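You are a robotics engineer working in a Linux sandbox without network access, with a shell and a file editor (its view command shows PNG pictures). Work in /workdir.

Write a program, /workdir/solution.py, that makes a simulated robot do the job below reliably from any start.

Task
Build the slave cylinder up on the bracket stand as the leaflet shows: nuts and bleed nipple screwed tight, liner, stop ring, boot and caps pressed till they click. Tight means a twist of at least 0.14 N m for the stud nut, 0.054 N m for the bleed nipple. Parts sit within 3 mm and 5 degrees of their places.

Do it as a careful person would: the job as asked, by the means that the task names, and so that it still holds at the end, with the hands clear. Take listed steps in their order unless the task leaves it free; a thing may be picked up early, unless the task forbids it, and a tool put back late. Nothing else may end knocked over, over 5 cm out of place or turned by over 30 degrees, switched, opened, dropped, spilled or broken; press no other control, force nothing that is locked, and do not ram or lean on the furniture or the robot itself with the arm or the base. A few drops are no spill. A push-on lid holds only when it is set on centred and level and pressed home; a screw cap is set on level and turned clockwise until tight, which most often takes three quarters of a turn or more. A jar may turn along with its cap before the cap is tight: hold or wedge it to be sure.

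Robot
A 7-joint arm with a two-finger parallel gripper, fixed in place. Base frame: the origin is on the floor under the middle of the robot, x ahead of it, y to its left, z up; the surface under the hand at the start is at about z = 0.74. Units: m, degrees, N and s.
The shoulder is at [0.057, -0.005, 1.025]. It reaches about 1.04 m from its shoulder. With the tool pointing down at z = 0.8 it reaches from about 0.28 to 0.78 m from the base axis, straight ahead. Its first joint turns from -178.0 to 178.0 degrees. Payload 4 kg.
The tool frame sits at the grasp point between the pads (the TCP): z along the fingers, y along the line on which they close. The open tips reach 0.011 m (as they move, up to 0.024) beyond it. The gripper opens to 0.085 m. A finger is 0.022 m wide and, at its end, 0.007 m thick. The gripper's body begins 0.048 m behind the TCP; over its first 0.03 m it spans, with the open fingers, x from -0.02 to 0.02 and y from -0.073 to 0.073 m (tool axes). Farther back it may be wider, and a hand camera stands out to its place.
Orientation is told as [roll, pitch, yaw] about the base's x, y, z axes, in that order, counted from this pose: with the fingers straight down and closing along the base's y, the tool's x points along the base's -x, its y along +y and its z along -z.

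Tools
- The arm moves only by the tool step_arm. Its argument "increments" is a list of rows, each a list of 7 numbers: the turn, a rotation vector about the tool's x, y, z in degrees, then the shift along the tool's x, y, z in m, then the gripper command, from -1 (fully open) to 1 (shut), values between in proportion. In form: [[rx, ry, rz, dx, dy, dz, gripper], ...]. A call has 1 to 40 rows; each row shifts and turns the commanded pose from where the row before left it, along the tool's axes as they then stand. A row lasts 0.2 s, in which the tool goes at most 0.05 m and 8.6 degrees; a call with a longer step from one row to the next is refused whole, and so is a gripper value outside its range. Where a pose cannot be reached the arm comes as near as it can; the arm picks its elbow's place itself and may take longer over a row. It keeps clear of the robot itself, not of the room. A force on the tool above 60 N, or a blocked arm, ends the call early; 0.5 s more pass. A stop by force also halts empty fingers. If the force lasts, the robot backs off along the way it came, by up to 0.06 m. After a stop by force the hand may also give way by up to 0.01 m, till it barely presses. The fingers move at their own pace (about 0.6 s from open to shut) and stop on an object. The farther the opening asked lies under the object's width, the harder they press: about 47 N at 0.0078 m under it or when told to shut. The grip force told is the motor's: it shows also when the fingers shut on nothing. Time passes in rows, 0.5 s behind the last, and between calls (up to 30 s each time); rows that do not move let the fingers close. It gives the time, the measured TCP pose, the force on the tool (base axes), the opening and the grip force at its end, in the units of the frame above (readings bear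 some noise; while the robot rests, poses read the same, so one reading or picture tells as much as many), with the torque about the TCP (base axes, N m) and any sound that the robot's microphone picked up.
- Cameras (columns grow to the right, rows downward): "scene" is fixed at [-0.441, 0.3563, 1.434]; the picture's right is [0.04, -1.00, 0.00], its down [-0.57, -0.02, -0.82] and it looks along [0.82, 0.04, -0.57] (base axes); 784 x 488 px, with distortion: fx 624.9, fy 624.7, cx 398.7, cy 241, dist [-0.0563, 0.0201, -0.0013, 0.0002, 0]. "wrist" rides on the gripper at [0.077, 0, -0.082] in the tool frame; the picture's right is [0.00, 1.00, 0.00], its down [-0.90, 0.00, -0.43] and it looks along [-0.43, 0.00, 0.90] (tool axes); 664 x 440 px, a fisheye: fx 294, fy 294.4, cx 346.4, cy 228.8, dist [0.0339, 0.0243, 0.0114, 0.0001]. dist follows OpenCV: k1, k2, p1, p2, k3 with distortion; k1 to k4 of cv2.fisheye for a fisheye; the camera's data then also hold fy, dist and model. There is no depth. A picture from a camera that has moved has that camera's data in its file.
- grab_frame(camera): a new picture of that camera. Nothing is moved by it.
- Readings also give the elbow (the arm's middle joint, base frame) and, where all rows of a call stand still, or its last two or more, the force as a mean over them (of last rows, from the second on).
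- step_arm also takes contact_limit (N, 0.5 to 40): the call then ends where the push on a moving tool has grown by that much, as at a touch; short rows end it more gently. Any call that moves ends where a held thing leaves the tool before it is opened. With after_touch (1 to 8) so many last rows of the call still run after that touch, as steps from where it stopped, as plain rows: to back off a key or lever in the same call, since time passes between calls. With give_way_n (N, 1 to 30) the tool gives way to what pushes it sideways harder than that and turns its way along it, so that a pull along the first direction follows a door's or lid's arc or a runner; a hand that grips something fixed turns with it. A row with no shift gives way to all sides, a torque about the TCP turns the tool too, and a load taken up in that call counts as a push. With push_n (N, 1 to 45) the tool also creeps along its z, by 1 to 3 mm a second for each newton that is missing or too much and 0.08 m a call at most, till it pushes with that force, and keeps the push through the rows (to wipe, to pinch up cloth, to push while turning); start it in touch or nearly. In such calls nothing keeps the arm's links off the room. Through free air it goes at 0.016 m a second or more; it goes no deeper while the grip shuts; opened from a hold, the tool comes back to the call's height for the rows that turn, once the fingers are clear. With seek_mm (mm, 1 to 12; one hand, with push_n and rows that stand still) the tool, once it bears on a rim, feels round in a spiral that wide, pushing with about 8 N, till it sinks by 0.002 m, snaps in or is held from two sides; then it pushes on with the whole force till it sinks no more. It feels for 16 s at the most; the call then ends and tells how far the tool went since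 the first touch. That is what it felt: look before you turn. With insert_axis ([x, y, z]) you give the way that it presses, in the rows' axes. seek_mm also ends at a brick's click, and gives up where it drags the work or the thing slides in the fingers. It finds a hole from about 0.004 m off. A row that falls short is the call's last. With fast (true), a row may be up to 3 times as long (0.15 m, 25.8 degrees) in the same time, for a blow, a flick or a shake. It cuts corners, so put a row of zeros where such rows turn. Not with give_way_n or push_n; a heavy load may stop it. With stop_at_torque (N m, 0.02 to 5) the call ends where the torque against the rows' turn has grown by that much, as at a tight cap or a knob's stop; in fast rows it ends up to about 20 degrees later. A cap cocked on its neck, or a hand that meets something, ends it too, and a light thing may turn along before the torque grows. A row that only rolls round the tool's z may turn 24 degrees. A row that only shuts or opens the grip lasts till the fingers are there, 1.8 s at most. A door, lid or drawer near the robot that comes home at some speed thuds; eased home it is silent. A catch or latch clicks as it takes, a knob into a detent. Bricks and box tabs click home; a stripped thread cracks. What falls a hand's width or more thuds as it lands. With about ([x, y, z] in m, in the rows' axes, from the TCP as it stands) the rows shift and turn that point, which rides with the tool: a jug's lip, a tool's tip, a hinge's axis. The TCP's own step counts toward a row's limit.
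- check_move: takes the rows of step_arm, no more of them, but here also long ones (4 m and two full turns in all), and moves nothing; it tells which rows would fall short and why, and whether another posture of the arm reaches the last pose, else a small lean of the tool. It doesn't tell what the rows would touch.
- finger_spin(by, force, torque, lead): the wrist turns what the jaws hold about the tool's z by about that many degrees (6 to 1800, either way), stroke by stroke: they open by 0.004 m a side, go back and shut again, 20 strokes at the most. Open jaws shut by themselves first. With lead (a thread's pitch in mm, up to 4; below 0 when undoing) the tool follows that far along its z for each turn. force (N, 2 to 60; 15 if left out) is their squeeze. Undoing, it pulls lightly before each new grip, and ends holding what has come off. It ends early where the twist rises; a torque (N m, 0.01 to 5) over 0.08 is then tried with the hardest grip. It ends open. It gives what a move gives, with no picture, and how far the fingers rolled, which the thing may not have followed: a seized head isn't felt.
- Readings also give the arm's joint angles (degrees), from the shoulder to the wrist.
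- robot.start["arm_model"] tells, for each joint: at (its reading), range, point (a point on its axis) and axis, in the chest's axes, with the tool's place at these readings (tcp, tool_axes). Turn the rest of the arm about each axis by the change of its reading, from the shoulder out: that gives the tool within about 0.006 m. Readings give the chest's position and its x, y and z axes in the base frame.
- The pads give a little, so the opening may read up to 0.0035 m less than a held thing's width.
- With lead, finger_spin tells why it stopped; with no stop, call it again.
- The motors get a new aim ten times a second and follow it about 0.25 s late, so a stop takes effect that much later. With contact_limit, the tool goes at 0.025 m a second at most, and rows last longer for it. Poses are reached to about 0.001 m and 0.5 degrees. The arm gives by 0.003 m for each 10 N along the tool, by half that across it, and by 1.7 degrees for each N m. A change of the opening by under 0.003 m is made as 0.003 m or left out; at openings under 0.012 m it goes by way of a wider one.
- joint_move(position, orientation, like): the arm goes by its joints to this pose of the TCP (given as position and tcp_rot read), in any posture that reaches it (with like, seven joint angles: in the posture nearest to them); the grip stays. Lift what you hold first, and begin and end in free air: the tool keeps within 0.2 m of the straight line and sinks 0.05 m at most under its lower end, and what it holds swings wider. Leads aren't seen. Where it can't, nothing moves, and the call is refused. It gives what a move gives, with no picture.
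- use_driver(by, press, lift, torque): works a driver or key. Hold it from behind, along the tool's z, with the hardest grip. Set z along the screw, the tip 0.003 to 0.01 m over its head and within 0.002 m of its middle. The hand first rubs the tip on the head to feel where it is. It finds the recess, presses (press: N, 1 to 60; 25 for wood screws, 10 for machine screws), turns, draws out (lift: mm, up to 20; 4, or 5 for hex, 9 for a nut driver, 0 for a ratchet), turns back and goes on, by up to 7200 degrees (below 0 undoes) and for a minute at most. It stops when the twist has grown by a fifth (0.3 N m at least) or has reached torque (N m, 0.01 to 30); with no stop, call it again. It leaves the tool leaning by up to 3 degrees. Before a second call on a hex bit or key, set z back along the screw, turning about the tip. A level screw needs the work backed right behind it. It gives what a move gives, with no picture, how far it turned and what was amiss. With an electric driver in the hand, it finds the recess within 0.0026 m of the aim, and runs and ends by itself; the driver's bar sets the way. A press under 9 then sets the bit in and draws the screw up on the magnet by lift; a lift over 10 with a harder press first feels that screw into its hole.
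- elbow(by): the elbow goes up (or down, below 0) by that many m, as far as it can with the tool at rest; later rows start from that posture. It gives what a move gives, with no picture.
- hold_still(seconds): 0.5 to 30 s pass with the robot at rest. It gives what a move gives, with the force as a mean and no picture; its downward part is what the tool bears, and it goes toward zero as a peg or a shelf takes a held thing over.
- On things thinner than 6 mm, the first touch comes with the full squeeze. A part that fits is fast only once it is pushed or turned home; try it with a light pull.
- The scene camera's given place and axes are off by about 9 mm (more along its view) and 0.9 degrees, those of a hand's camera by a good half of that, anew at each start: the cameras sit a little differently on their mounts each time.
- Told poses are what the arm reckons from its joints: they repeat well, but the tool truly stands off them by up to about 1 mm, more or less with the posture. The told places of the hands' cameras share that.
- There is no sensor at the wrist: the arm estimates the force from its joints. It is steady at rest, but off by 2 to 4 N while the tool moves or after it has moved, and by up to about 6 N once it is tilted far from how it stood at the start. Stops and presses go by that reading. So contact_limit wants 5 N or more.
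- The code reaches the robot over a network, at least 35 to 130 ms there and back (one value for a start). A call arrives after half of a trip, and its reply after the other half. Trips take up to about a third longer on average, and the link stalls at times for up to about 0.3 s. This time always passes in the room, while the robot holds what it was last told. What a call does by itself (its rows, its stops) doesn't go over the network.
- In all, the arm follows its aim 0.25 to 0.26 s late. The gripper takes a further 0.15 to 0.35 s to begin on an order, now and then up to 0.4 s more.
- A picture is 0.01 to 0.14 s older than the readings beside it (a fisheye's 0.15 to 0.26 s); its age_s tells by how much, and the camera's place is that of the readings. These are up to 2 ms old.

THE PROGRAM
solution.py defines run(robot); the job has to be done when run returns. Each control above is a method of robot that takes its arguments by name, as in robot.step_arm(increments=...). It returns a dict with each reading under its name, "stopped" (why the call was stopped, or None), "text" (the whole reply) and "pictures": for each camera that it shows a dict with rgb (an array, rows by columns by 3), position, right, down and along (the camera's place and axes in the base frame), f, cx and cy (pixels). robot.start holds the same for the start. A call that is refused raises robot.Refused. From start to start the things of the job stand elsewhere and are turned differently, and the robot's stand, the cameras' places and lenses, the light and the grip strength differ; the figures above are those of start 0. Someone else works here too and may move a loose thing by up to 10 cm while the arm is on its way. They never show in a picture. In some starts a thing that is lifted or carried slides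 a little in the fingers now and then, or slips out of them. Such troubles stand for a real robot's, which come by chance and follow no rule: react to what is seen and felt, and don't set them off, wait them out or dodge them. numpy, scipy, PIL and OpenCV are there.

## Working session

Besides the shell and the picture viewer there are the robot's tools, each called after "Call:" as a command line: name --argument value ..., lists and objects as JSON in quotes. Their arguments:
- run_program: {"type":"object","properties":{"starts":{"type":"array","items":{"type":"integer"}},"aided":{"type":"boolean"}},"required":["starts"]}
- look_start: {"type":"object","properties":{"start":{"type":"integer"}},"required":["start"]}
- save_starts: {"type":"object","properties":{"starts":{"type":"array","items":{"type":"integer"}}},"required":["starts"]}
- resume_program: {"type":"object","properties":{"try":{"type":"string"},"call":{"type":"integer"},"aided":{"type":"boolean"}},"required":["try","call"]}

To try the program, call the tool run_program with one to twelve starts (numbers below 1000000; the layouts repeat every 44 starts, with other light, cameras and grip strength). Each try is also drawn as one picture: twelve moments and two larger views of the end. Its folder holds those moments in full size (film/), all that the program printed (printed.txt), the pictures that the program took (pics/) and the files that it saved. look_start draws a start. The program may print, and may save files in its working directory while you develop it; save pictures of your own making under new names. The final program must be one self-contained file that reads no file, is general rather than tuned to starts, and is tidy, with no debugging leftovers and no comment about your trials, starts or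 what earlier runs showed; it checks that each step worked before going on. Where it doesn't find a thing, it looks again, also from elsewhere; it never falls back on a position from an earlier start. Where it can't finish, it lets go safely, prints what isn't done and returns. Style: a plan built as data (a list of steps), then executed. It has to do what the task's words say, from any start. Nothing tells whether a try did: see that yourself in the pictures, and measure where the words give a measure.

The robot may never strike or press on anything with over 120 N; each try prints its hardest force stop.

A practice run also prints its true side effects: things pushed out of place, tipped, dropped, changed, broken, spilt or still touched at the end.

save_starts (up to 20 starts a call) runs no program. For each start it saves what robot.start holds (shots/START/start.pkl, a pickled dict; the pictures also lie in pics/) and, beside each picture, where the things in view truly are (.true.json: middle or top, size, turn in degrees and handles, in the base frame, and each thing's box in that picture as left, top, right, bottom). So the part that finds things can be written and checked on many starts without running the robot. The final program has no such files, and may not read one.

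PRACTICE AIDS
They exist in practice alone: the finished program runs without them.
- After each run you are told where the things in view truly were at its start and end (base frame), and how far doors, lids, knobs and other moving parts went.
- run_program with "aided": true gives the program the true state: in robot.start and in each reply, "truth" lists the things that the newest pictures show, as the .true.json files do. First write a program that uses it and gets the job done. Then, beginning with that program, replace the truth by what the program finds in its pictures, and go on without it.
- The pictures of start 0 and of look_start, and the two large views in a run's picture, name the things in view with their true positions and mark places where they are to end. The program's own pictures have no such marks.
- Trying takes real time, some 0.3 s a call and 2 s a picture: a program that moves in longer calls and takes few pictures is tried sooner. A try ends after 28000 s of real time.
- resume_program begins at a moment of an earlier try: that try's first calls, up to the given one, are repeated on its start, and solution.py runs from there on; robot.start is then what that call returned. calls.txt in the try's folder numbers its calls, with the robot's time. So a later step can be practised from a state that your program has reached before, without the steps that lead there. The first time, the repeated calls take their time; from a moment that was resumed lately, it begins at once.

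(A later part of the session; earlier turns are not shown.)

```bash
cd /workdir && cat src/h_kinds.py src/i_cell.py
```

```text
# ---------------------------------------------------------------- the parts

ALL_ROUND, SLOPES, FLATS = range(0, 360, 10), (24, 36, 48, 60), range(0, 360, 60)
GENTLE, FIRM = 3., 9.


@dataclass(frozen=True)
class Grip:
    """A part is gripped between two heights above its foot, across its width, the jaws sent squeeze under that.

    spins: the turns about its axis, from closing along its y, at which the jaws may close.
    skew: how far the closing line is turned toward its axis; at 90 the jaws close on its two ends.
    """
    zone: tuple
    width: float
    squeeze: float = FIRM
    spins: tuple = ALL_ROUND
    skew: float = 0.


@dataclass(eq=False)
class Kind:
    """What a part looks like, how it may rest and how it is gripped.

    tone: its redness and blueness and its least and most brightness, against the board.
    patch: the inner and outer radius and the height of what shows that colour.
    ends: its two ends differ. rolls: it may lie on its side. leans: tilts at which it may lean on the board's edge.
    rocks: a tilt at which it rests on its own rim. spins: the turns about its axis that look different.
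    plain: the least quality of a sighting. keyed: it fits one way round only. blocks: its prisms as it stands upright.
    """
    name: str
    shape: Shape
    grip: Grip
    tone: tuple
    patch: tuple
    ends: bool = False
    rolls: bool = False
    leans: tuple = ()
    rocks: tuple = ()
    spins: tuple = (0,)
    plain: float = .2
    keyed: bool = False
    blocks: tuple = ()

    @property
    def skew_grips(self):
        """Further grips for the part on its side: by its ends and, if it is as long as it is wide, by its corners."""
        length, width = self.shape.height, self.grip.width
        zone, corners = (length / 2 - 3, length / 2 + 3), math.hypot(length, width)
        by_corners = [Grip(zone, corners, corners - width + GENTLE, skew=skew) for skew in (45, 135)]
        return [Grip(zone, length, GENTLE, skew=90)] + by_corners * (abs(length - width) < 2)


def tube(height, inner, outer):
    return Shape(height, [(inner, 0), (outer, 0), (outer, height), (inner, height)])


STEEL, RUBBER = (-.16, .23, -.45, 2), (-.15, .26, -3, -.3)
BOSS = vec(0, -33, 70.4)

GASKET = Kind('gasket', Shape(1.6, lines=joined([flange(1.6), circle(Z * 1.6, 19.7, 50)])),
              Grip((0, 1.6), 50.5, 2.5, (-15, -8, 0, 8, 15, 165, 172, 180, 188, 195)),
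              (-.53, .09, -.5, 2), (19, 26, 9), spins=range(0, 360, 3), keyed=True, blocks=((0, 0, 1.6, 25.3), (2, 0, 1.6, 13, 38)))
LINER = Kind('liner', tube(16, 35.6, 40), Grip((6, 16), 79.6), STEEL, (35, 40, 15), leans=(9, 14, 19))
BARREL = Kind('barrel',
              Shape(82.4, [(0, 0), (18.2, 0), (18.2, 82.4), (15.1, 82.4), (15.1, 74.4), (12.8, 74.4), (12.8, 6), (0, 6)],
                    joined([flange(59.2), circle(BOSS, 8.5, 22), circle(BOSS, 5, 14),
                            *(line(vec(x, 28, 65), vec(x, 48, 65), 10) for x in (-4, 4))]), core=(25, 52, 59)),
              Grip((68, 82), 37, FIRM, (70, 80, 90, 100, 110, 250, 260, 270, 280, 290)),
              (-.17, .12, -.6, 2), (12, 26, 66), spins=range(0, 360, 3), plain=.03, keyed=True,
              blocks=((0, 0, 82.4, 18.2), (0, 0, 59.2, 25), (2, 0, 59.2, 14, 38), (0, -27, 70.4, 8.5, 0, 6), (0, 33, 71, 7, 0, 10)))
WASHER = Kind('washer', tube(2.5, 4.5, 9.5), Grip((0, 2.5), 19), (-.13, -.08, -.3, 2), (0, 9, 9))
NUT = Kind('nut', Shape(6.4, lines=joined([hexagon(13, 0, 6.4), circle(Z * 6.4, 4, 14)]), core=(6.5, 0, 6.4)),
           Grip((0, 6.4), 13, FIRM, FLATS), (-.12, .2, -.7, 2), (0, 7, 12), rolls=True, spins=range(0, 60, 10), plain=.05)
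SPRING = Kind('spring', Shape(34, lines=helix(10.8, (.8, 2.4, 9.7, 17, 24.3, 31.6, 33.2)), wire=.7), Grip((14, 34), 23.5, GENTLE),
              (-.09, .14, -1.2, 2), (0, 13, 17), rolls=True, spins=FLATS, plain=.0)
SEAL = Kind('cup seal', Shape(10, [(0, 4), (9.8, 4), (10.5, 0), (12.1, 0), (12, 4.7), (11.6, 10), (0, 10)]), Grip((1, 10), 24, 4.5),
            RUBBER, (0, 12, 8), ends=True, rolls=True, leans=SLOPES, plain=.08)
PISTON = Kind('piston', Shape(26, [(0, 0), (11.9, 0), (12.4, .6), (12.4, 7), (10.8, 7), (10.8, 15.1), (12.4, 15.1), (12.4, 26),
                                   (6.9, 26), (4.5, 20), (4.5, 14), (0, 14)]), Grip((15, 26), 24.6),
              STEEL, (0, 12, 22), ends=True, rolls=True, leans=SLOPES, plain=.1)
RING = Kind('stop ring', tube(8, 7.7, 14.7), Grip((0, 8), 29.2), (.03, -.52, -1.2, 2), (0, 14, 8), rolls=True, leans=SLOPES)
NIPPLE = Kind('bleed nipple',
              Shape(28, [(0, 0), (3, 0), (4.5, 2), (4.5, 9.4), (0, 9.4), (0, 18.8), (2.4, 18.8), (2.4, 22.4), (3.3, 24),
                         (3.3, 26.2), (1.8, 28), (0, 28)], hexagon(11.8, 9.4, 18.8), core=(5.9, 9.4, 18.8)),
              Grip((10, 18.5), 13, FIRM, range(0, 360, 30)), (-.1, -.2, -.9, 2), (0, 8, 8), ends=True, rolls=True, spins=(0, 30), plain=.0,
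              blocks=((0, 0, 18.8, 6.5), (0, 0, 28, 3.3)))
CAP = Kind('red cap', Shape(12, [(0, 9), (4.1, 9), (4.1, 0), (6.2, 0), (6.2, 9.9), (4.6, 12), (0, 12)]), Grip((1, 10), 12.5, GENTLE),
           (.85, .18, -2.5, 2), (0, 7, 8), ends=True, rolls=True, leans=SLOPES, rocks=(135,))
ROD = Kind('rod', Shape(74, [(0, 0), (3.9, 0), (3.9, 74), (0, 74)]), Grip((54, 74), 8), (-.13, .17, -.45, 2), (0, 4, 73), plain=.0)
BOOT = Kind('boot', Shape(36, [(18.5, 0), (21.9, 0), (21.9, 10.1), (21.1, 13.4), (19.5, 16.4), (17, 22.2), (13.4, 29), (7.9, 32.2),
                               (7.9, 36), (4.1, 36), (4.1, 30), (18.5, 10)]), Grip((1, 10), 43.8, 6),
            RUBBER, (0, 21, 14), ends=True, leans=(14, 24, 34))
TIP = Kind('blue tip', Shape(16, [(0, 10), (4.1, 10), (4.1, 0), (7.4, 0), (7.8, 11.8), (6.6, 15), (0, 16)]), Grip((2, 12), 15.5),
           (-.66, .72, -1.5, 2), (0, 8, 10), ends=True, rolls=True, leans=SLOPES, rocks=(134, 170))
PLAINEST_FIRST = (GASKET, LINER, BARREL, BOOT, RING, CAP, TIP, PISTON, SEAL, WASHER, SPRING, ROD, NIPPLE, NUT)


# ---------------------------------------------------------------- getting about and looking

CAMERA = vec(78, 0, -82)
SURVEY = ((-210, -60, 220, 180), (-210, -60, 220, 90), (60, -40, 170, 90),
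          (300, -20, 220, 90), (400, -60, 220, 0), (300, -130, 220, -50))
SURVEY_AGAIN = ((-300, -110, 170, 130), (-130, -140, 170, 0), (-60, 20, 190, 180), (110, 20, 190, 0), (60, -170, 170, 180),
                (260, -150, 150, 180), (420, -150, 150, 90), (400, 20, 150, 90))
LOOKS = np.array([turn(heading(way) * tilt) @ axes(-Z, heading(side)) for side in range(0, 360, 15)
                  for tilt, ways in ((0, 1), (12, 8), (24, 12), (36, 12)) for way in range(0, 360, 360 // ways)])


@dataclass(eq=False)
class Part:
    """The part for a step: where it was last seen, where something else was taken for it, and whether it is fitted."""
    step: 'Step'
    seen: Sighting = None
    mistaken: list = field(default_factory=list)
    fitted: bool = False

    @property
    def kind(self):
        return self.step.kind

    def prisms(self):
        pose, shape = self.seen.pose, self.kind.shape
        foot = pose * Pose(-Z * shape.height / 2)
        if self.kind.blocks and pose.z[2] > .9:
            return [prism(foot, *block) for block in self.kind.blocks]
        rise = abs(pose.z[2])
        run = math.sqrt(max(0, 1 - rise ** 2))
        frame = Pose(pose.t, axes(Z, pose.z + 1e-6 * X))
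        top = shape.height / 2 * rise + shape.radius * run
        return [prism(frame, 0, 0, top, shape.radius * rise, shape.height / 2 * run, shape.radius * (1 - rise))]


class Cell:
    """The robot at the bench, with what it has seen of the bench."""

    def __init__(self, robot, plan):
        self.arm = Arm(robot)
        self.mount, self.wood = Pose(), 0
        self.board = self.stand = self.leaflet = None
        self.held = self.grip = self.hold = self.load = None
        self.parts = [Part(step) for step in plan]

    def supports(self):
        return board_prisms(self.board) + stand_prisms(self.stand)

    def prisms(self, *without):
        parts = [part for part in self.parts if part.seen and part not in without]
        return self.supports() + [self.leaflet] + [p for part in parts for p in part.prisms()]

    def mounted_edges(self, eye):
        """The edges of the stand, and of the barrel once it is on, that show from eye; all in the stand's frame."""
        points, tangents = stand_edges(eye)
        mounted = [part for part in self.parts if part.fitted]
        screens = stand_prisms(self.stand) + [p for part in mounted for p in part.prisms()]
        sight = self.stand(points[:, None] + unit(eye - points)[:, None] * np.arange(4, 130, 6)[:, None])
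        shown = np.maximum(*distances(sight, screens)).min(0).reshape(len(points), -1).min(1) > -.3
        edges = [(points[shown], tangents[shown])]
        for pose in (self.stand.inverse() * part.seen.pose for part in mounted if part.kind is BARREL):
            points, tangents = BARREL.shape.outline(pose.local(eye))
            shown = pose(points)[:, 2] > BRACKET_TOP
            edges.append((pose(points[shown]), tangents[shown] @ pose.R.T))
        return joined(edges)

    def look(self):
        view = View(self.arm.picture(), self.arm.pose, self.arm.gap, self.mount)
        view.board, view.wood = self.board, self.wood
        return view

    def holding(self):
        return self.arm.squeeze > 1.2 and -8 < self.arm.gap - self.grip.width < 2.5

    def go(self, *goals, **options):
        """Moves through the goals, and goes on where the robot takes a thing for lost that is not."""
        arm = self.arm
        if not arm.move(*goals, **options) and 'left the tool' in arm.stopped and (not self.held or self.holding()):
            arm.move(goals[-1], **options)
        if arm.stopped:
            raise Trouble(f'a move was stopped: {arm.stopped}')

    def travel(self, goal, opening=None):
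        """Goes to a pose in free air by the lowest way that clears everything."""
        arm, prisms, start = self.arm, self.prisms(), self.arm.aim
        gaps = np.linspace(arm.gap, arm.gap if opening is None else opening, 5)
        arrival = (goal,) if opening is None else (opening, goal)

        def clear(poses, gaps, margin):
            return all(clearance(pose, gap, prisms, self.load) > margin for pose in poses for gap in set(gaps))

        def straight(low, high, gap):
            count = math.ceil(max(norm(high.t - low.t) / 8, angle(high.x, low.x) / 4, angle(high.z, low.z) / 3, 1))
            margin = min(4, clearance(low, gap, prisms, self.load) - .5)
            return clear((between(low, high, (k + 1) / count) for k in range(count)), [gap], margin)

        if (norm(goal.t - start.t) < 70 and max(angle(goal.x, start.x), angle(goal.z, start.z)) < 20
                and clear([start], gaps, 3) and straight(start, goal, gaps[-1])):
            return self.go(*arrival, still=2)
        for height in BOARD_LEVEL + vec(0, 75, 110, 145, 180, 220, 270, 330):
            up, over = raised(start, height), raised(goal, height)
            if up is None or over is None:
                continue
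            first, last = posture(up), posture(over)
            count = math.ceil((abs(last - first) / (2, 2, 3, 3, 5, 5, 10)).max()) + 2
            if (clear(map(tool_pose, np.linspace(first, last, count)), gaps[:1], 18) and clear([over], gaps, 6)
                    and straight(start, up, gaps[0]) and straight(goal, over, gaps[-1])):
                if norm(up.t - start.t) > 1:
                    self.go(up)
                if not arm.swing(over):
                    raise Trouble(f'a move was stopped: {arm.stopped}')
                return self.go(*arrival, still=2)
        raise Trouble('there is no clear way')

    def viewpoint(self, target, side=None, standoff=55., past=()):
        """A tool pose that shows the target from near, the camera toward side if that is given."""
        options, prisms, screens = [], self.prisms(), self.prisms(*past)
        tilts = np.degrees(np.arccos(np.minimum(1, -LOOKS[:, 2, 2])))
        toward = unit(LOOKS @ (CAMERA - Z * standoff))
        costs = tilts / 25 + np.arccos(np.clip(LOOKS[:, :, 0] @ self.arm.aim.x, -1, 1)) / 3
        if side is not None:
            costs += 5 * np.arccos(np.clip(toward @ unit(side), -1, 1))
        for farther in (0, 20, 45, 80, 130, 200):
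            options += [(cost + farther / 25, R, standoff + farther) for cost, R in zip(costs, LOOKS)]
        for _, R, distance in sorted(options, key=lambda option: option[0]):
            pose = Pose(target - R[:, 2] * distance, R)
            sight = target + unit(pose(CAMERA) - target) * np.arange(14, 140, 7)[:, None]
            if (posture(pose) is not None and np.maximum(*distances(sight, screens)).min() > 0
                    and clearance(pose, WIDE, prisms, self.load) > 12):
                return pose
        raise Trouble('there is no place to look from')

    def look_down(self, frame, x, y, height, side):
        """A picture from high above a place of the frame, the camera toward side."""
        pose = raised(Pose(frame((x, y, height)), axes(-Z, frame.R @ heading(side))), 0)
        if pose is None:
            pose = raised(Pose(frame((x, y, height)), axes(-Z, frame.R @ heading(side / 2))), 0)
        if self.leaflet:
            self.travel(pose, WIDE if self.load is None else None)
        elif self.arm.swing(pose):
            self.go(WIDE, pose)
        else:
            raise Trouble(f'a move was stopped: {self.arm.stopped}')
        return self.look()

    def survey(self):
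        """Finds the stand, calibrates the camera on board and stand, and looks for all parts."""
        arm = self.arm
        stand, _ = locate_stand(View(arm.reply['pictures']['wrist'], arm.pose, arm.gap, self.mount))
        for attempt in range(6):
            side = min((0, 180), key=lambda b: angle(stand.R @ heading(b), arm.pose.x))
            view = self.look_down(stand, 30, -60, 280, side)
            expected, (stand, share) = stand, locate_stand(view)
            if share > .15 and norm(stand.t - expected.t) < 40:
                break
            if share < .1:
                stand = Pose((*heading(50 - 50 * (attempt % 3))[:2] * 550, BOARD_LEVEL), turn(Z * (-40 - 50 * (attempt % 3))))
        else:
            raise Trouble('the stand is not to be seen')
        views = [view] + [self.look_down(stand, *place) for place in SURVEY]
        self.mount, self.board, self.stand = calibrate(views, self.mount, None, stand)
        if min(match(views, board_edges, self.board), match(views, stand_edges, self.stand)) < .45:
            raise Trouble('board and stand do not fit their outlines')
        self.wood = wood_colour(views, self.board)
        for view in views:
            view.board, view.wood = self.board, self.wood
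        self.leaflet = locate_leaflet(views, self.board)
        for part in sorted(self.parts, key=lambda part: PLAINEST_FIRST.index(part.kind)):
            part.seen = self.search(part, views)

    def move_stand(self, stand):
        for part in self.parts:
            if part.fitted:
                part.seen.pose = stand * self.stand.inverse() * part.seen.pose
        self.stand = stand

    def gauge(self, view):
        """Refits the stand, with all that is on it, to a view. False if it is not where it was."""
        stand = fit_pose([view], self.mounted_edges, self.stand, moves(0, 1, 2, 5), (6, 3, 2, 2))
        there = match([view], self.mounted_edges, stand) > .31 and abs(stand.t[2] - self.board.t[2]) < 3
        if there:
            self.move_stand(stand)
        return there

    def find_stand(self):
        """Looks for the stand anew from high above."""
        for side in (0, 180, 90, -90):
            view = self.look_down(self.stand, 30, -60, 280, side)
            stand = sought(view, self.mounted_edges, locate_stand(view)[0], 15)
            if match([view], self.mounted_edges, stand) > .4:
                return self.move_stand(stand + Z * (self.board.t[2] - stand.t[2]))
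        raise Trouble('the stand is not to be seen')

    def search(self, part, views):
        """The best sighting of the part in the views, at a place that no other part takes."""
        kind, found = part.kind, []
        taken = [p for other in self.parts if other is not part and other.seen for p in other.prisms()] + [self.leaflet]
        peaks = [(peak, likeness) for peak, likeness in colour_peaks(kind, views, self.board, self.supports(), 6)
                 if np.maximum(*distances(peak - 3 * Z, taken)).min() > -1
                 and not any(norm((peak - place)[:2]) < 15 for place in part.mistaken)]
        for reach, (peak, likeness) in [(10, peak) for peak in peaks] + [(10 + kind.shape.height / 3, peak) for peak in peaks[:1]]:
            showing = sorted((view for view in views if view.sees(peak)), key=lambda view: norm(view.pose.t - peak))
            seen = showing and examine(kind, showing[:3], peak, reach, self.board, self.supports())
            if seen and seen.quality > kind.plain - .1:
                found.append((seen.quality + 2 * likeness, seen))
                if seen.quality > 2 * kind.plain + .05:
                    break
        return max(found, key=lambda pair: pair[0], default=(0, None))[1]

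    def find(self, part):
        """Looks for a part: around its last place, then all over the bench from two sets of viewpoints."""
        rounds = [SURVEY, SURVEY_AGAIN]
        if part.seen:
            x, y, _ = self.board.local(part.seen.pose.t)
            rounds.insert(0, [(x, min(y, 0), 150, side) for side in (0, 90, 180)])
        part.seen = None
        for places in rounds:
            views = [self.look_down(self.board, *place) for place in places]
            part.seen = self.search(part, views)
            if part.seen:
                return
        part.mistaken = []
        raise Trouble(f'the {part.kind.name} is not to be seen')

    def inspect(self, part):
        """Looks at a part from near, and from more sides till it is plain how it rests. False if it is not there."""
        kind, views = part.kind, []
        along = unit(part.seen.pose.z * (1, 1, 0) + 1e-3 * self.arm.aim.x)
        first = None if part.seen.attitude == 'standing' else along + Z
        for side in (first, Z - along, np.cross(along, Z) + Z / 2, np.cross(Z, along) + Z / 2):
            top = part.seen.pose.t + Z * max(0, kind.shape.height / 2 - 15)
            self.travel(self.viewpoint(top, side, 45, past=[part]), WIDE)
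            views.append(self.look())
            seen = examine(kind, views, part.seen.pose.t, 6, self.board, self.supports())
            if seen.quality < kind.plain:
                if len(views) > 1:
                    return False
                continue
            part.seen = seen
            if seen.lead > 12 and (seen.attitude == 'standing' or len(views) > 1):
                break
        return seen.quality >= kind.plain

    def locate(self, part):
        """Makes sure where a part is and how it rests."""
        for _ in range(4):
            if part.seen:
                if self.inspect(part):
                    return
                part.mistaken.append(part.seen.pose.t)
            self.find(part)
        raise Trouble(f'the {part.kind.name} is not to be made out')
```

```bash
cd /workdir && cat src/b_arm.py src/j_grasp.py src/g_find.py
```

```text
# ---------------------------------------------------------------- arm and hand

SHOULDER = vec(60, 0, 1024.8)
UPPER_ARM, FOREARM, WRIST_TO_TCP = 420.8, 314.3, 309.5
JOINT_LIMITS = vec(172, 122, 172, 141, 172, 114, 172)
FINGERS_DOWN = np.diag([-1., 1, -1])
WIDE = 85.


def tip_reach(gap):
    """How far the finger tips stand beyond the TCP at this opening."""
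    return 57.15 * math.sqrt(1 - (gap / 114.3 - .1028) ** 2) - 33.2


def joint_angles(pose, swivel=0.):
    """The joint angles for a tool pose, the elbow that far from its top place; None out of reach."""
    wrist = pose.t - WRIST_TO_TCP * pose.z - SHOULDER
    span = norm(wrist)
    bend = (span ** 2 - UPPER_ARM ** 2 - FOREARM ** 2) / (2 * UPPER_ARM * FOREARM)
    if not -1 < bend < .95:
        return None
    along = wrist / span
    up = turn(along * swivel) @ unit(Z - along * along[2])
    lift = math.acos((UPPER_ARM ** 2 + span ** 2 - FOREARM ** 2) / (2 * UPPER_ARM * span))
    upper = along * math.cos(lift) + up * math.sin(lift)
    side = 1 if upper[:2] @ along[:2] > 0 else -1
    q = [bearing(side * upper), side * angle(upper, Z)]
    R = turn(Z * q[0]) @ turn(Y * q[1])
    for link in (wrist - UPPER_ARM * upper, pose.z):
        q += [-bearing(link @ R), angle(link @ R, Z)]
        R = R @ turn(-Z * q[-2]) @ turn(Y * q[-1])
    q = vec(*q, -bearing(-pose.x @ R))
    return q if (abs(q) < JOINT_LIMITS).all() else None


def posture(pose):
    """The joint angles for a pose with the elbow as high as the joints allow, or None."""
    for swivel in (0, 15, -15, 30, -30):
        q = joint_angles(pose, swivel)
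        if q is not None:
            return q
    return None


def tool_pose(q):
    """The tool pose at these joint angles."""
    R, t = np.eye(3), SHOULDER
    for roll, bend, length in zip(q[0:6:2] * (1, -1, -1), q[1:6:2], (UPPER_ARM, FOREARM, WRIST_TO_TCP)):
        R = R @ turn(Z * roll) @ turn(Y * bend)
        t = t + length * R[:, 2]
    return Pose(t, R @ turn(Z * (180 - q[6])))


def hand_blocks(gap):
    """The hand at this opening, as convex blocks of 8 corners each, in the tool frame."""
    tip, inner = tip_reach(gap), gap / 2

    def block(front, back):
        return vec(*[(x, y, z) for z, x0, x1, y0, y1 in (front, back) for x in (x0, x1) for y in (y0, y1)])

    finger = [block((tip, -11, 11, inner, inner + 7), (tip - 38, -11, 11, inner, inner + 7)),
              block((tip - 12, -8, 8, inner + 7, inner + 10), (tip - 38, -8, 8, inner + 7, inner + 14)),
              block((tip - 37, -18, 18, inner + 1, inner + 15), (tip - 52, -19, 19, inner - 4, inner + 32)),
              block((tip - 50, -19, 19, inner - 4, inner + 32), (-72, -20, 20, 8, 66 + inner / 6))]
    return finger + [b * (1, -1, 1) for b in finger] + [
        block((-48, -20, 20, -20, 20), (-78, -20, 20, -40, 40)),
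        block((-78, -38, 38, -68, 68), (-140, -42, 42, -45, 45)),
        block((-70, 58, 100, -24, 24), (-125, 30, 115, -24, 24)),
        block((-140, -75, 75, -50, 50), (-360, -55, 55, -55, 55))]


def grip_order(gap):
    return float(np.clip(1 - 2 * gap / WIDE, -1, 1))


class Arm:
    """Moves the robot and keeps its last readings, the pose it was sent to and the opening asked."""

    def __init__(self, robot):
        self.robot, self.clicked = robot, False
        self.read(robot.start)
        self.aim, self.opening = self.pose, self.gap

    def read(self, reply):
        self.reply = reply
        R = Rotation.from_euler('xyz', reply['tcp_rot'], degrees=True).as_matrix() @ FINGERS_DOWN
        self.pose = Pose(vec(*reply['position']) * 1000, R)
        self.joints = vec(*reply['joint angles'])
        self.force = vec(*reply['ft_force'])
        self.gap, self.squeeze = reply['finger_gap'] * 1000, reply['grasp_force']
        self.stopped = reply['stopped'] or ''
        self.clicked |= any(sound in (reply.get('heard') or '') for sound in ('snap', 'click'))

    def rows(self, start, goal, opening, step=48., degrees=8.4):
        """The rows of a straight move."""
        spin = Rotation.from_matrix(start.R.T @ goal.R).as_rotvec(degrees=True)
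        if norm(spin[:2]) < 1e-3 and norm(goal.t - start.t) < 1:
            degrees = 23.9
        count = max(1, math.ceil(max(norm(goal.t - start.t) / step, norm(spin) / degrees)))
        shift = (goal.t - start.t) / count / 1000
        return [[*(spin / count).tolist(), *(shift @ start.R @ turn(spin * k / count)).tolist(), grip_order(opening)]
                for k in range(count)]

    def move(self, *goals, step=48., still=0, **options):
        """Goes through the goals in turn: a pose is a straight move, a number an opening of the jaws."""
        rows, at = [], self.aim
        for goal in goals:
            if isinstance(goal, Pose):
                rows += self.rows(at, goal, self.opening, step)
                at = goal
            else:
                self.opening = goal
                rows += self.rows(at, at, goal)
        rows += self.rows(at, at, self.opening) * still
        for first in range(0, len(rows), 40):
            self.read(self.robot.step_arm(increments=rows[first:first + 40], **options))
            if self.stopped:
                at = self.pose
                break
        self.aim = at
        return not self.stopped

    def swing(self, goal, joints=None, halvings=3):
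        """Goes to a pose by the joints, which also puts the elbow back on top; in halves where the way is refused."""
        joints = posture(goal) if joints is None else joints
        if joints is None or halvings < 0:
            raise Trouble('a pose is out of reach')
        rpy = roll_pitch_yaw(goal.R @ FINGERS_DOWN)
        try:
            self.read(self.robot.joint_move(position=(goal.t / 1000).tolist(), orientation=rpy, like=joints.tolist()))
        except self.robot.Refused:
            half = (self.joints + joints) / 2
            return self.swing(tool_pose(half), half, halvings - 1) and self.swing(goal, joints, halvings - 1)
        self.aim = self.pose if self.stopped else goal
        return not self.stopped

    def picture(self):
        return self.robot.grab_frame(camera='wrist')['pictures']['wrist']


# ---------------------------------------------------------------- choosing a grasp

HOVER = 16.


@dataclass
class Goal:
    """Where a part is to go: poses that will do, and the least and most height above them at which it may be let go."""
    poses: list
    drop: tuple


@dataclass
class Grasp:
    """A way to take a part to a goal: the tool's pose in the part's frame, and the part's pose where it is let go."""
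    cost: float
    grip: Grip
    hold: Pose
    opening: float
    release: Pose


def spun(degrees):
    return Pose(R=turn(Z * degrees))


def tilt(pose):
    """How far the fingers point away from straight down."""
    return angle(pose.z, -Z)


@functools.cache
def holds(kind, grip, lean):
    """The tool poses in a part's frame, leaning so far about its y, with enough of it between the pads: (cost, pose)."""
    tip, length, found = tip_reach(grip.width), grip.zone[1] - grip.zone[0], []
    zone = Z * (np.linspace(*grip.zone, 31)[:, None] - kind.shape.height / 2)
    R = turn(Y * lean) @ FINGERS_DOWN
    depths = np.arange(2.5 - length / 2, length / 2 + 4.6, max(.7, length / 10))
    for aside, depth in itertools.product((0, -3, 3, -6, 6, -8, 8), depths):
        hold = Pose(zone.mean(0) - R @ (aside, 0, tip - depth), R)
        x, _, z = hold.local(zone).T
        share = np.clip(np.minimum(11 - abs(x), tip - z) / 3.5, 0, 1).mean()
        if share > .24:
            found.append((3 * (1 - share) + abs(aside) / 8 + abs(depth) / 40, Pose(R=turn(X * lean * grip.skew / 90)) * hold))
    return found


def strain(tool, rise):
    """What it costs the arm to stand at this pose and that much above it; None where it cannot."""
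    postures = [posture(tool), posture(tool + Z * rise)]
    if all(q is not None for q in postures):
        return max(max(0, 45 - q[3]) / 10 + max(0, abs(q[6]) - 120) / 60 + max(0, q[5] - 100) / 10 for q in postures)


def taking(part, grip, tool, fixed, loose):
    """What it costs to bring the hand round a part at this pose, and the opening for that; None where it cannot be done."""
    grazing = tool + Z * 1.4 * (part.kind.shape.height < 3)
    if clearance(grazing, grip.width, fixed, enough=1) < .9:
        return None
    for spare in (12, 8, 5):
        opening = min(WIDE, grip.width + spare)
        room = clearance(tool, opening, loose, enough=7)
        if room > 1.5 + spare / 4 and clearance(grazing, opening, fixed + part.prisms(), enough=1) > .9:
            return (7 - room) / 4 + (12 - spare) / 6, opening


def reachable(goal, hold):
    """The poses of a goal that the arm can bring a part to with this hold, cheapest first: (cost, pose)."""
    tools = [(place, place * hold) for place in goal.poses]
    costs = [(strain(tool, goal.drop[1] + HOVER + 20), tool, place) for place, tool in tools if tilt(tool) < 95]
    return sorted(((cost + (tilt(tool) / 35) ** 2 + 2 * max(0, -tool.x[2]), place) for cost, tool, place in costs if cost is not None),
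                  key=lambda pair: pair[0])


def letting_go(grip, hold, places, drop, prisms):
    """The least cost of letting a part go over one of the places, (cost, pose), and its pose then; or None."""
    (least, most), best, failures = drop, None, 0
    for cost, pose in places:
        if failures > 7 or (best and cost > best[0] - .3):
            break
        tool = pose * hold + Z * least
        lift = lift_needed(tool, min(WIDE, grip.width + 6), prisms)
        if lift <= most - least:
            lift = max(lift, lift_needed(tool, grip.width, prisms))
        cost += lift / (most - least + 1)
        if lift <= most - least and (best is None or cost < best[0]):
            best = cost, pose + Z * (least + lift)
        else:
            failures += 1
    return best


def choose_grasp(part, grip, goal, fixed, loose):
    """The best grasp that takes a part from where it rests to the goal, or None."""
    kind, pose, options = part.kind, part.seen.pose, []
    floor = pose(kind.shape.hull)[:, 2].min() - 7
    tips = vec(*[(x, y * grip.width / 2, tip_reach(grip.width)) for x in (-11, 11) for y in (-1, 1)])

    @functools.cache
    def places(lean, keyed):
        return reachable(goal, spun(keyed) * holds(kind, grip, lean)[0][1])

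    @functools.cache
    def release(lean, keyed, hold):
        return letting_go(grip, spun(keyed) * hold, places(lean, keyed), goal.drop, fixed + loose)

    for lean, spin in itertools.product((-90, 90) if grip.skew else range(-170, 181, 10), grip.spins):
        turned, keyed = pose * spun(spin), spin * kind.keyed
        tool = turned * holds(kind, grip, lean)[0][1]
        cost = strain(tool, HOVER + kind.shape.height) if tilt(tool) < 66 and places(lean, keyed) else None
        if cost is not None:
            cost += (tilt(tool) / 30) ** 2 + 2 * abs(tool.y[2]) + places(lean, keyed)[0][0]
            options += [(cost + more, lean, spin, hold) for more, hold in holds(kind, grip, lean) if turned(hold(tips))[:, 2].min() > floor]
    best, patience = None, 150
    for cost, lean, spin, hold in sorted(options, key=lambda option: option[0]):
        if best and (cost > best.cost - .3 or patience < 0):
            break
        keyed = spin * kind.keyed
        if release(lean, keyed, hold):
            effort, place = release(lean, keyed, hold)
            cost += effort - places(lean, keyed)[0][0]
            if best is None or cost < best.cost - .3:
                patience -= best is not None
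                take = taking(part, grip, pose * spun(spin) * hold, fixed, loose)
                if take and (best is None or cost + take[0] < best.cost):
                    best = Grasp(cost + take[0], grip, spun(spin) * hold, take[1], place * spun(keyed - spin))
    return best




# ---------------------------------------------------------------- finding the parts

@dataclass
class Sighting:
    """A part's pose as fitted to pictures: score sums the evidence, quality is its mean, lead is over other attitudes."""
    pose: Pose
    attitude: str
    score: float = 0.
    quality: float = 0.
    lead: float = 0.


FREEDOM = {'standing': moves(0, 1, 5), 'lying': lambda pose: np.vstack([moves(0, 1, 5)(pose), [0, 0, 0, *pose.z]]),
           'leaning': moves(0, 1, 2, 3, 4, 5)}


def rate(shape, views, pose, shifts=np.zeros((1, 3))):
    """The evidence of the views for the shape at this pose after each shift, and the edge points in sight."""
    score = count = 0
    for view in views:
        points, tangents = shape.outline(pose.local(view.pose.t))
        evidence, seen = view.support(pose(points), tangents @ pose.R.T, shifts)
        score, count = score + evidence, count + seen
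    return score, count


def colour_peaks(kind, views, board, supports, count):
    """The places where the views show most of a patch of the part's colour and size: (place, how much)."""
    box, pixel = (-480, 560, -280, 190), 2.5
    places, like, weight = board(grid(box, pixel)), 0, .3
    beside, above = distances(places, [p for p in supports if p[5] + min(p[6:8]) > 30])
    places[..., 2] += kind.patch[2] - np.where(beside < 0, above, np.inf).min(0).reshape(places.shape[:2])
    tone = vec(*kind.tone[:2]) * (1, .45)
    for view in views:
        tones, shown = plan_view(view, view.tones, places)
        shown = shown * np.minimum(1, (300 / norm(places - view.pose.t)) ** 4)
        off = norm(tones[..., :2] * (1, .45) - tone) / norm(tone)
        like = like + shown * np.exp(-3 * off ** 2) * (tones[..., 2] > kind.tone[2]) * (tones[..., 2] < kind.tone[3])
        weight = weight + shown
    inner, outer, _ = kind.patch
    radius = norm(grid((-outer - 10, outer + 11, -outer - 10, outer + 11), pixel))
    patch, rest = (radius >= inner) & (radius <= outer), (radius < inner - 4) | ((radius > outer + 4) & (radius < outer + 10))
    response = cv2.filter2D(like / weight, -1, patch / patch.sum() - rest / rest.sum())
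    peaks = []
    for _ in range(count):
        peak = places[np.unravel_index(response.argmax(), response.shape)]
        if response.max() > .05:
            peaks.append((peak, response.max()))
        response[norm(places - peak) < 10 + outer / 2] = 0
    return peaks


def attitudes(kind, place, reach, board, supports):
    """The ways in which a part may rest within reach of this place: (attitude, pose)."""
    shape = kind.shape
    beside, above = (column[:, 0] for column in distances(place * (1, 1, 0), supports))
    near = beside < reach
    covered = max(-above[beside < -shape.radius - 8])
    levels = {round(level, 1) for level in -above[near] if covered - .1 < level < BOARD_LEVEL + BRACKET_TOP + 1}
    ends = (0, 180) if kind.ends else (0,)
    ways = [('standing', level, tilt, X) for level in levels for tilt in ends]
    if kind.rolls:
        ways += [('lying', level, 90, heading(a)) for level in levels for a in range(0, 180 * len(ends), 15)]
    ways += [('leaning', level, tilt, heading(a)) for level in levels for tilt in kind.rocks for a in range(0, 360, 30)]
    u, v, _ = board.local(place)
    edges = ((BOARD[0] - u, -board.x), (u - BOARD[1], board.x), (BOARD[2] - v, -board.y), (v - BOARD[3], board.y))
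    for beyond, outward in edges:
        if -8 < beyond < shape.radius + 8 and kind.leans:
            ways += [('leaning', BOARD_LEVEL - BOARD_THICKNESS, tilt - end, outward) for tilt in kind.leans for end in ends]
    for attitude, level, tilt, toward in ways:
        tipped = turn(np.cross(Z, toward) * tilt) @ axes(Z, toward)
        height = level - (shape.hull @ tipped[2]).min()
        for spin in kind.spins if attitude != 'lying' or shape.wire else (90,):
            yield attitude, Pose((*place[:2], height), tipped @ turn(Z * spin))


def refine(shape, views, attitude, pose):
    pose = fit_pose(views, shape.outline, pose, FREEDOM[attitude], (3, 2, 2))
    score, count = rate(shape, views, pose)
    return Sighting(pose, attitude, score[0], score[0] / max(count, 25))


def examine(kind, views, place, reach, board, supports):
    """The best of all ways in which the part may rest within reach of this place."""
    pixel = min(norm(view.pose.t - place) for view in views) / 200
    shifts, trials = grid((-reach, reach + .1, -reach, reach + .1), pixel).reshape(-1, 3), []
    for attitude, pose in attitudes(kind, place, reach, board, supports):
        scores, _ = rate(kind.shape, views, pose, shifts)
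        trials.append((scores.max(), attitude, pose + shifts[scores.argmax()]))
    trials.sort(key=lambda trial: -trial[0])

    def alike(first, second):
        apart = angle(first.x, second.x) if kind.keyed else angle(first.z, second.z)
        return (apart if kind.ends or kind.keyed else min(apart, 180 - apart)) < 35

    others = [trial for trial in trials if not alike(trial[2], trials[0][2])]
    fits = [refine(kind.shape, views, attitude, pose) for _, attitude, pose in trials[:5] + others[:3]]
    best = max(fits, key=lambda fit: fit.score - (3 + .08 * abs(fit.score)) * (fit.attitude == 'leaning'))
    best.lead = best.score - max([fit.score for fit in fits if not alike(fit.pose, best.pose)], default=-99)
    return best
```

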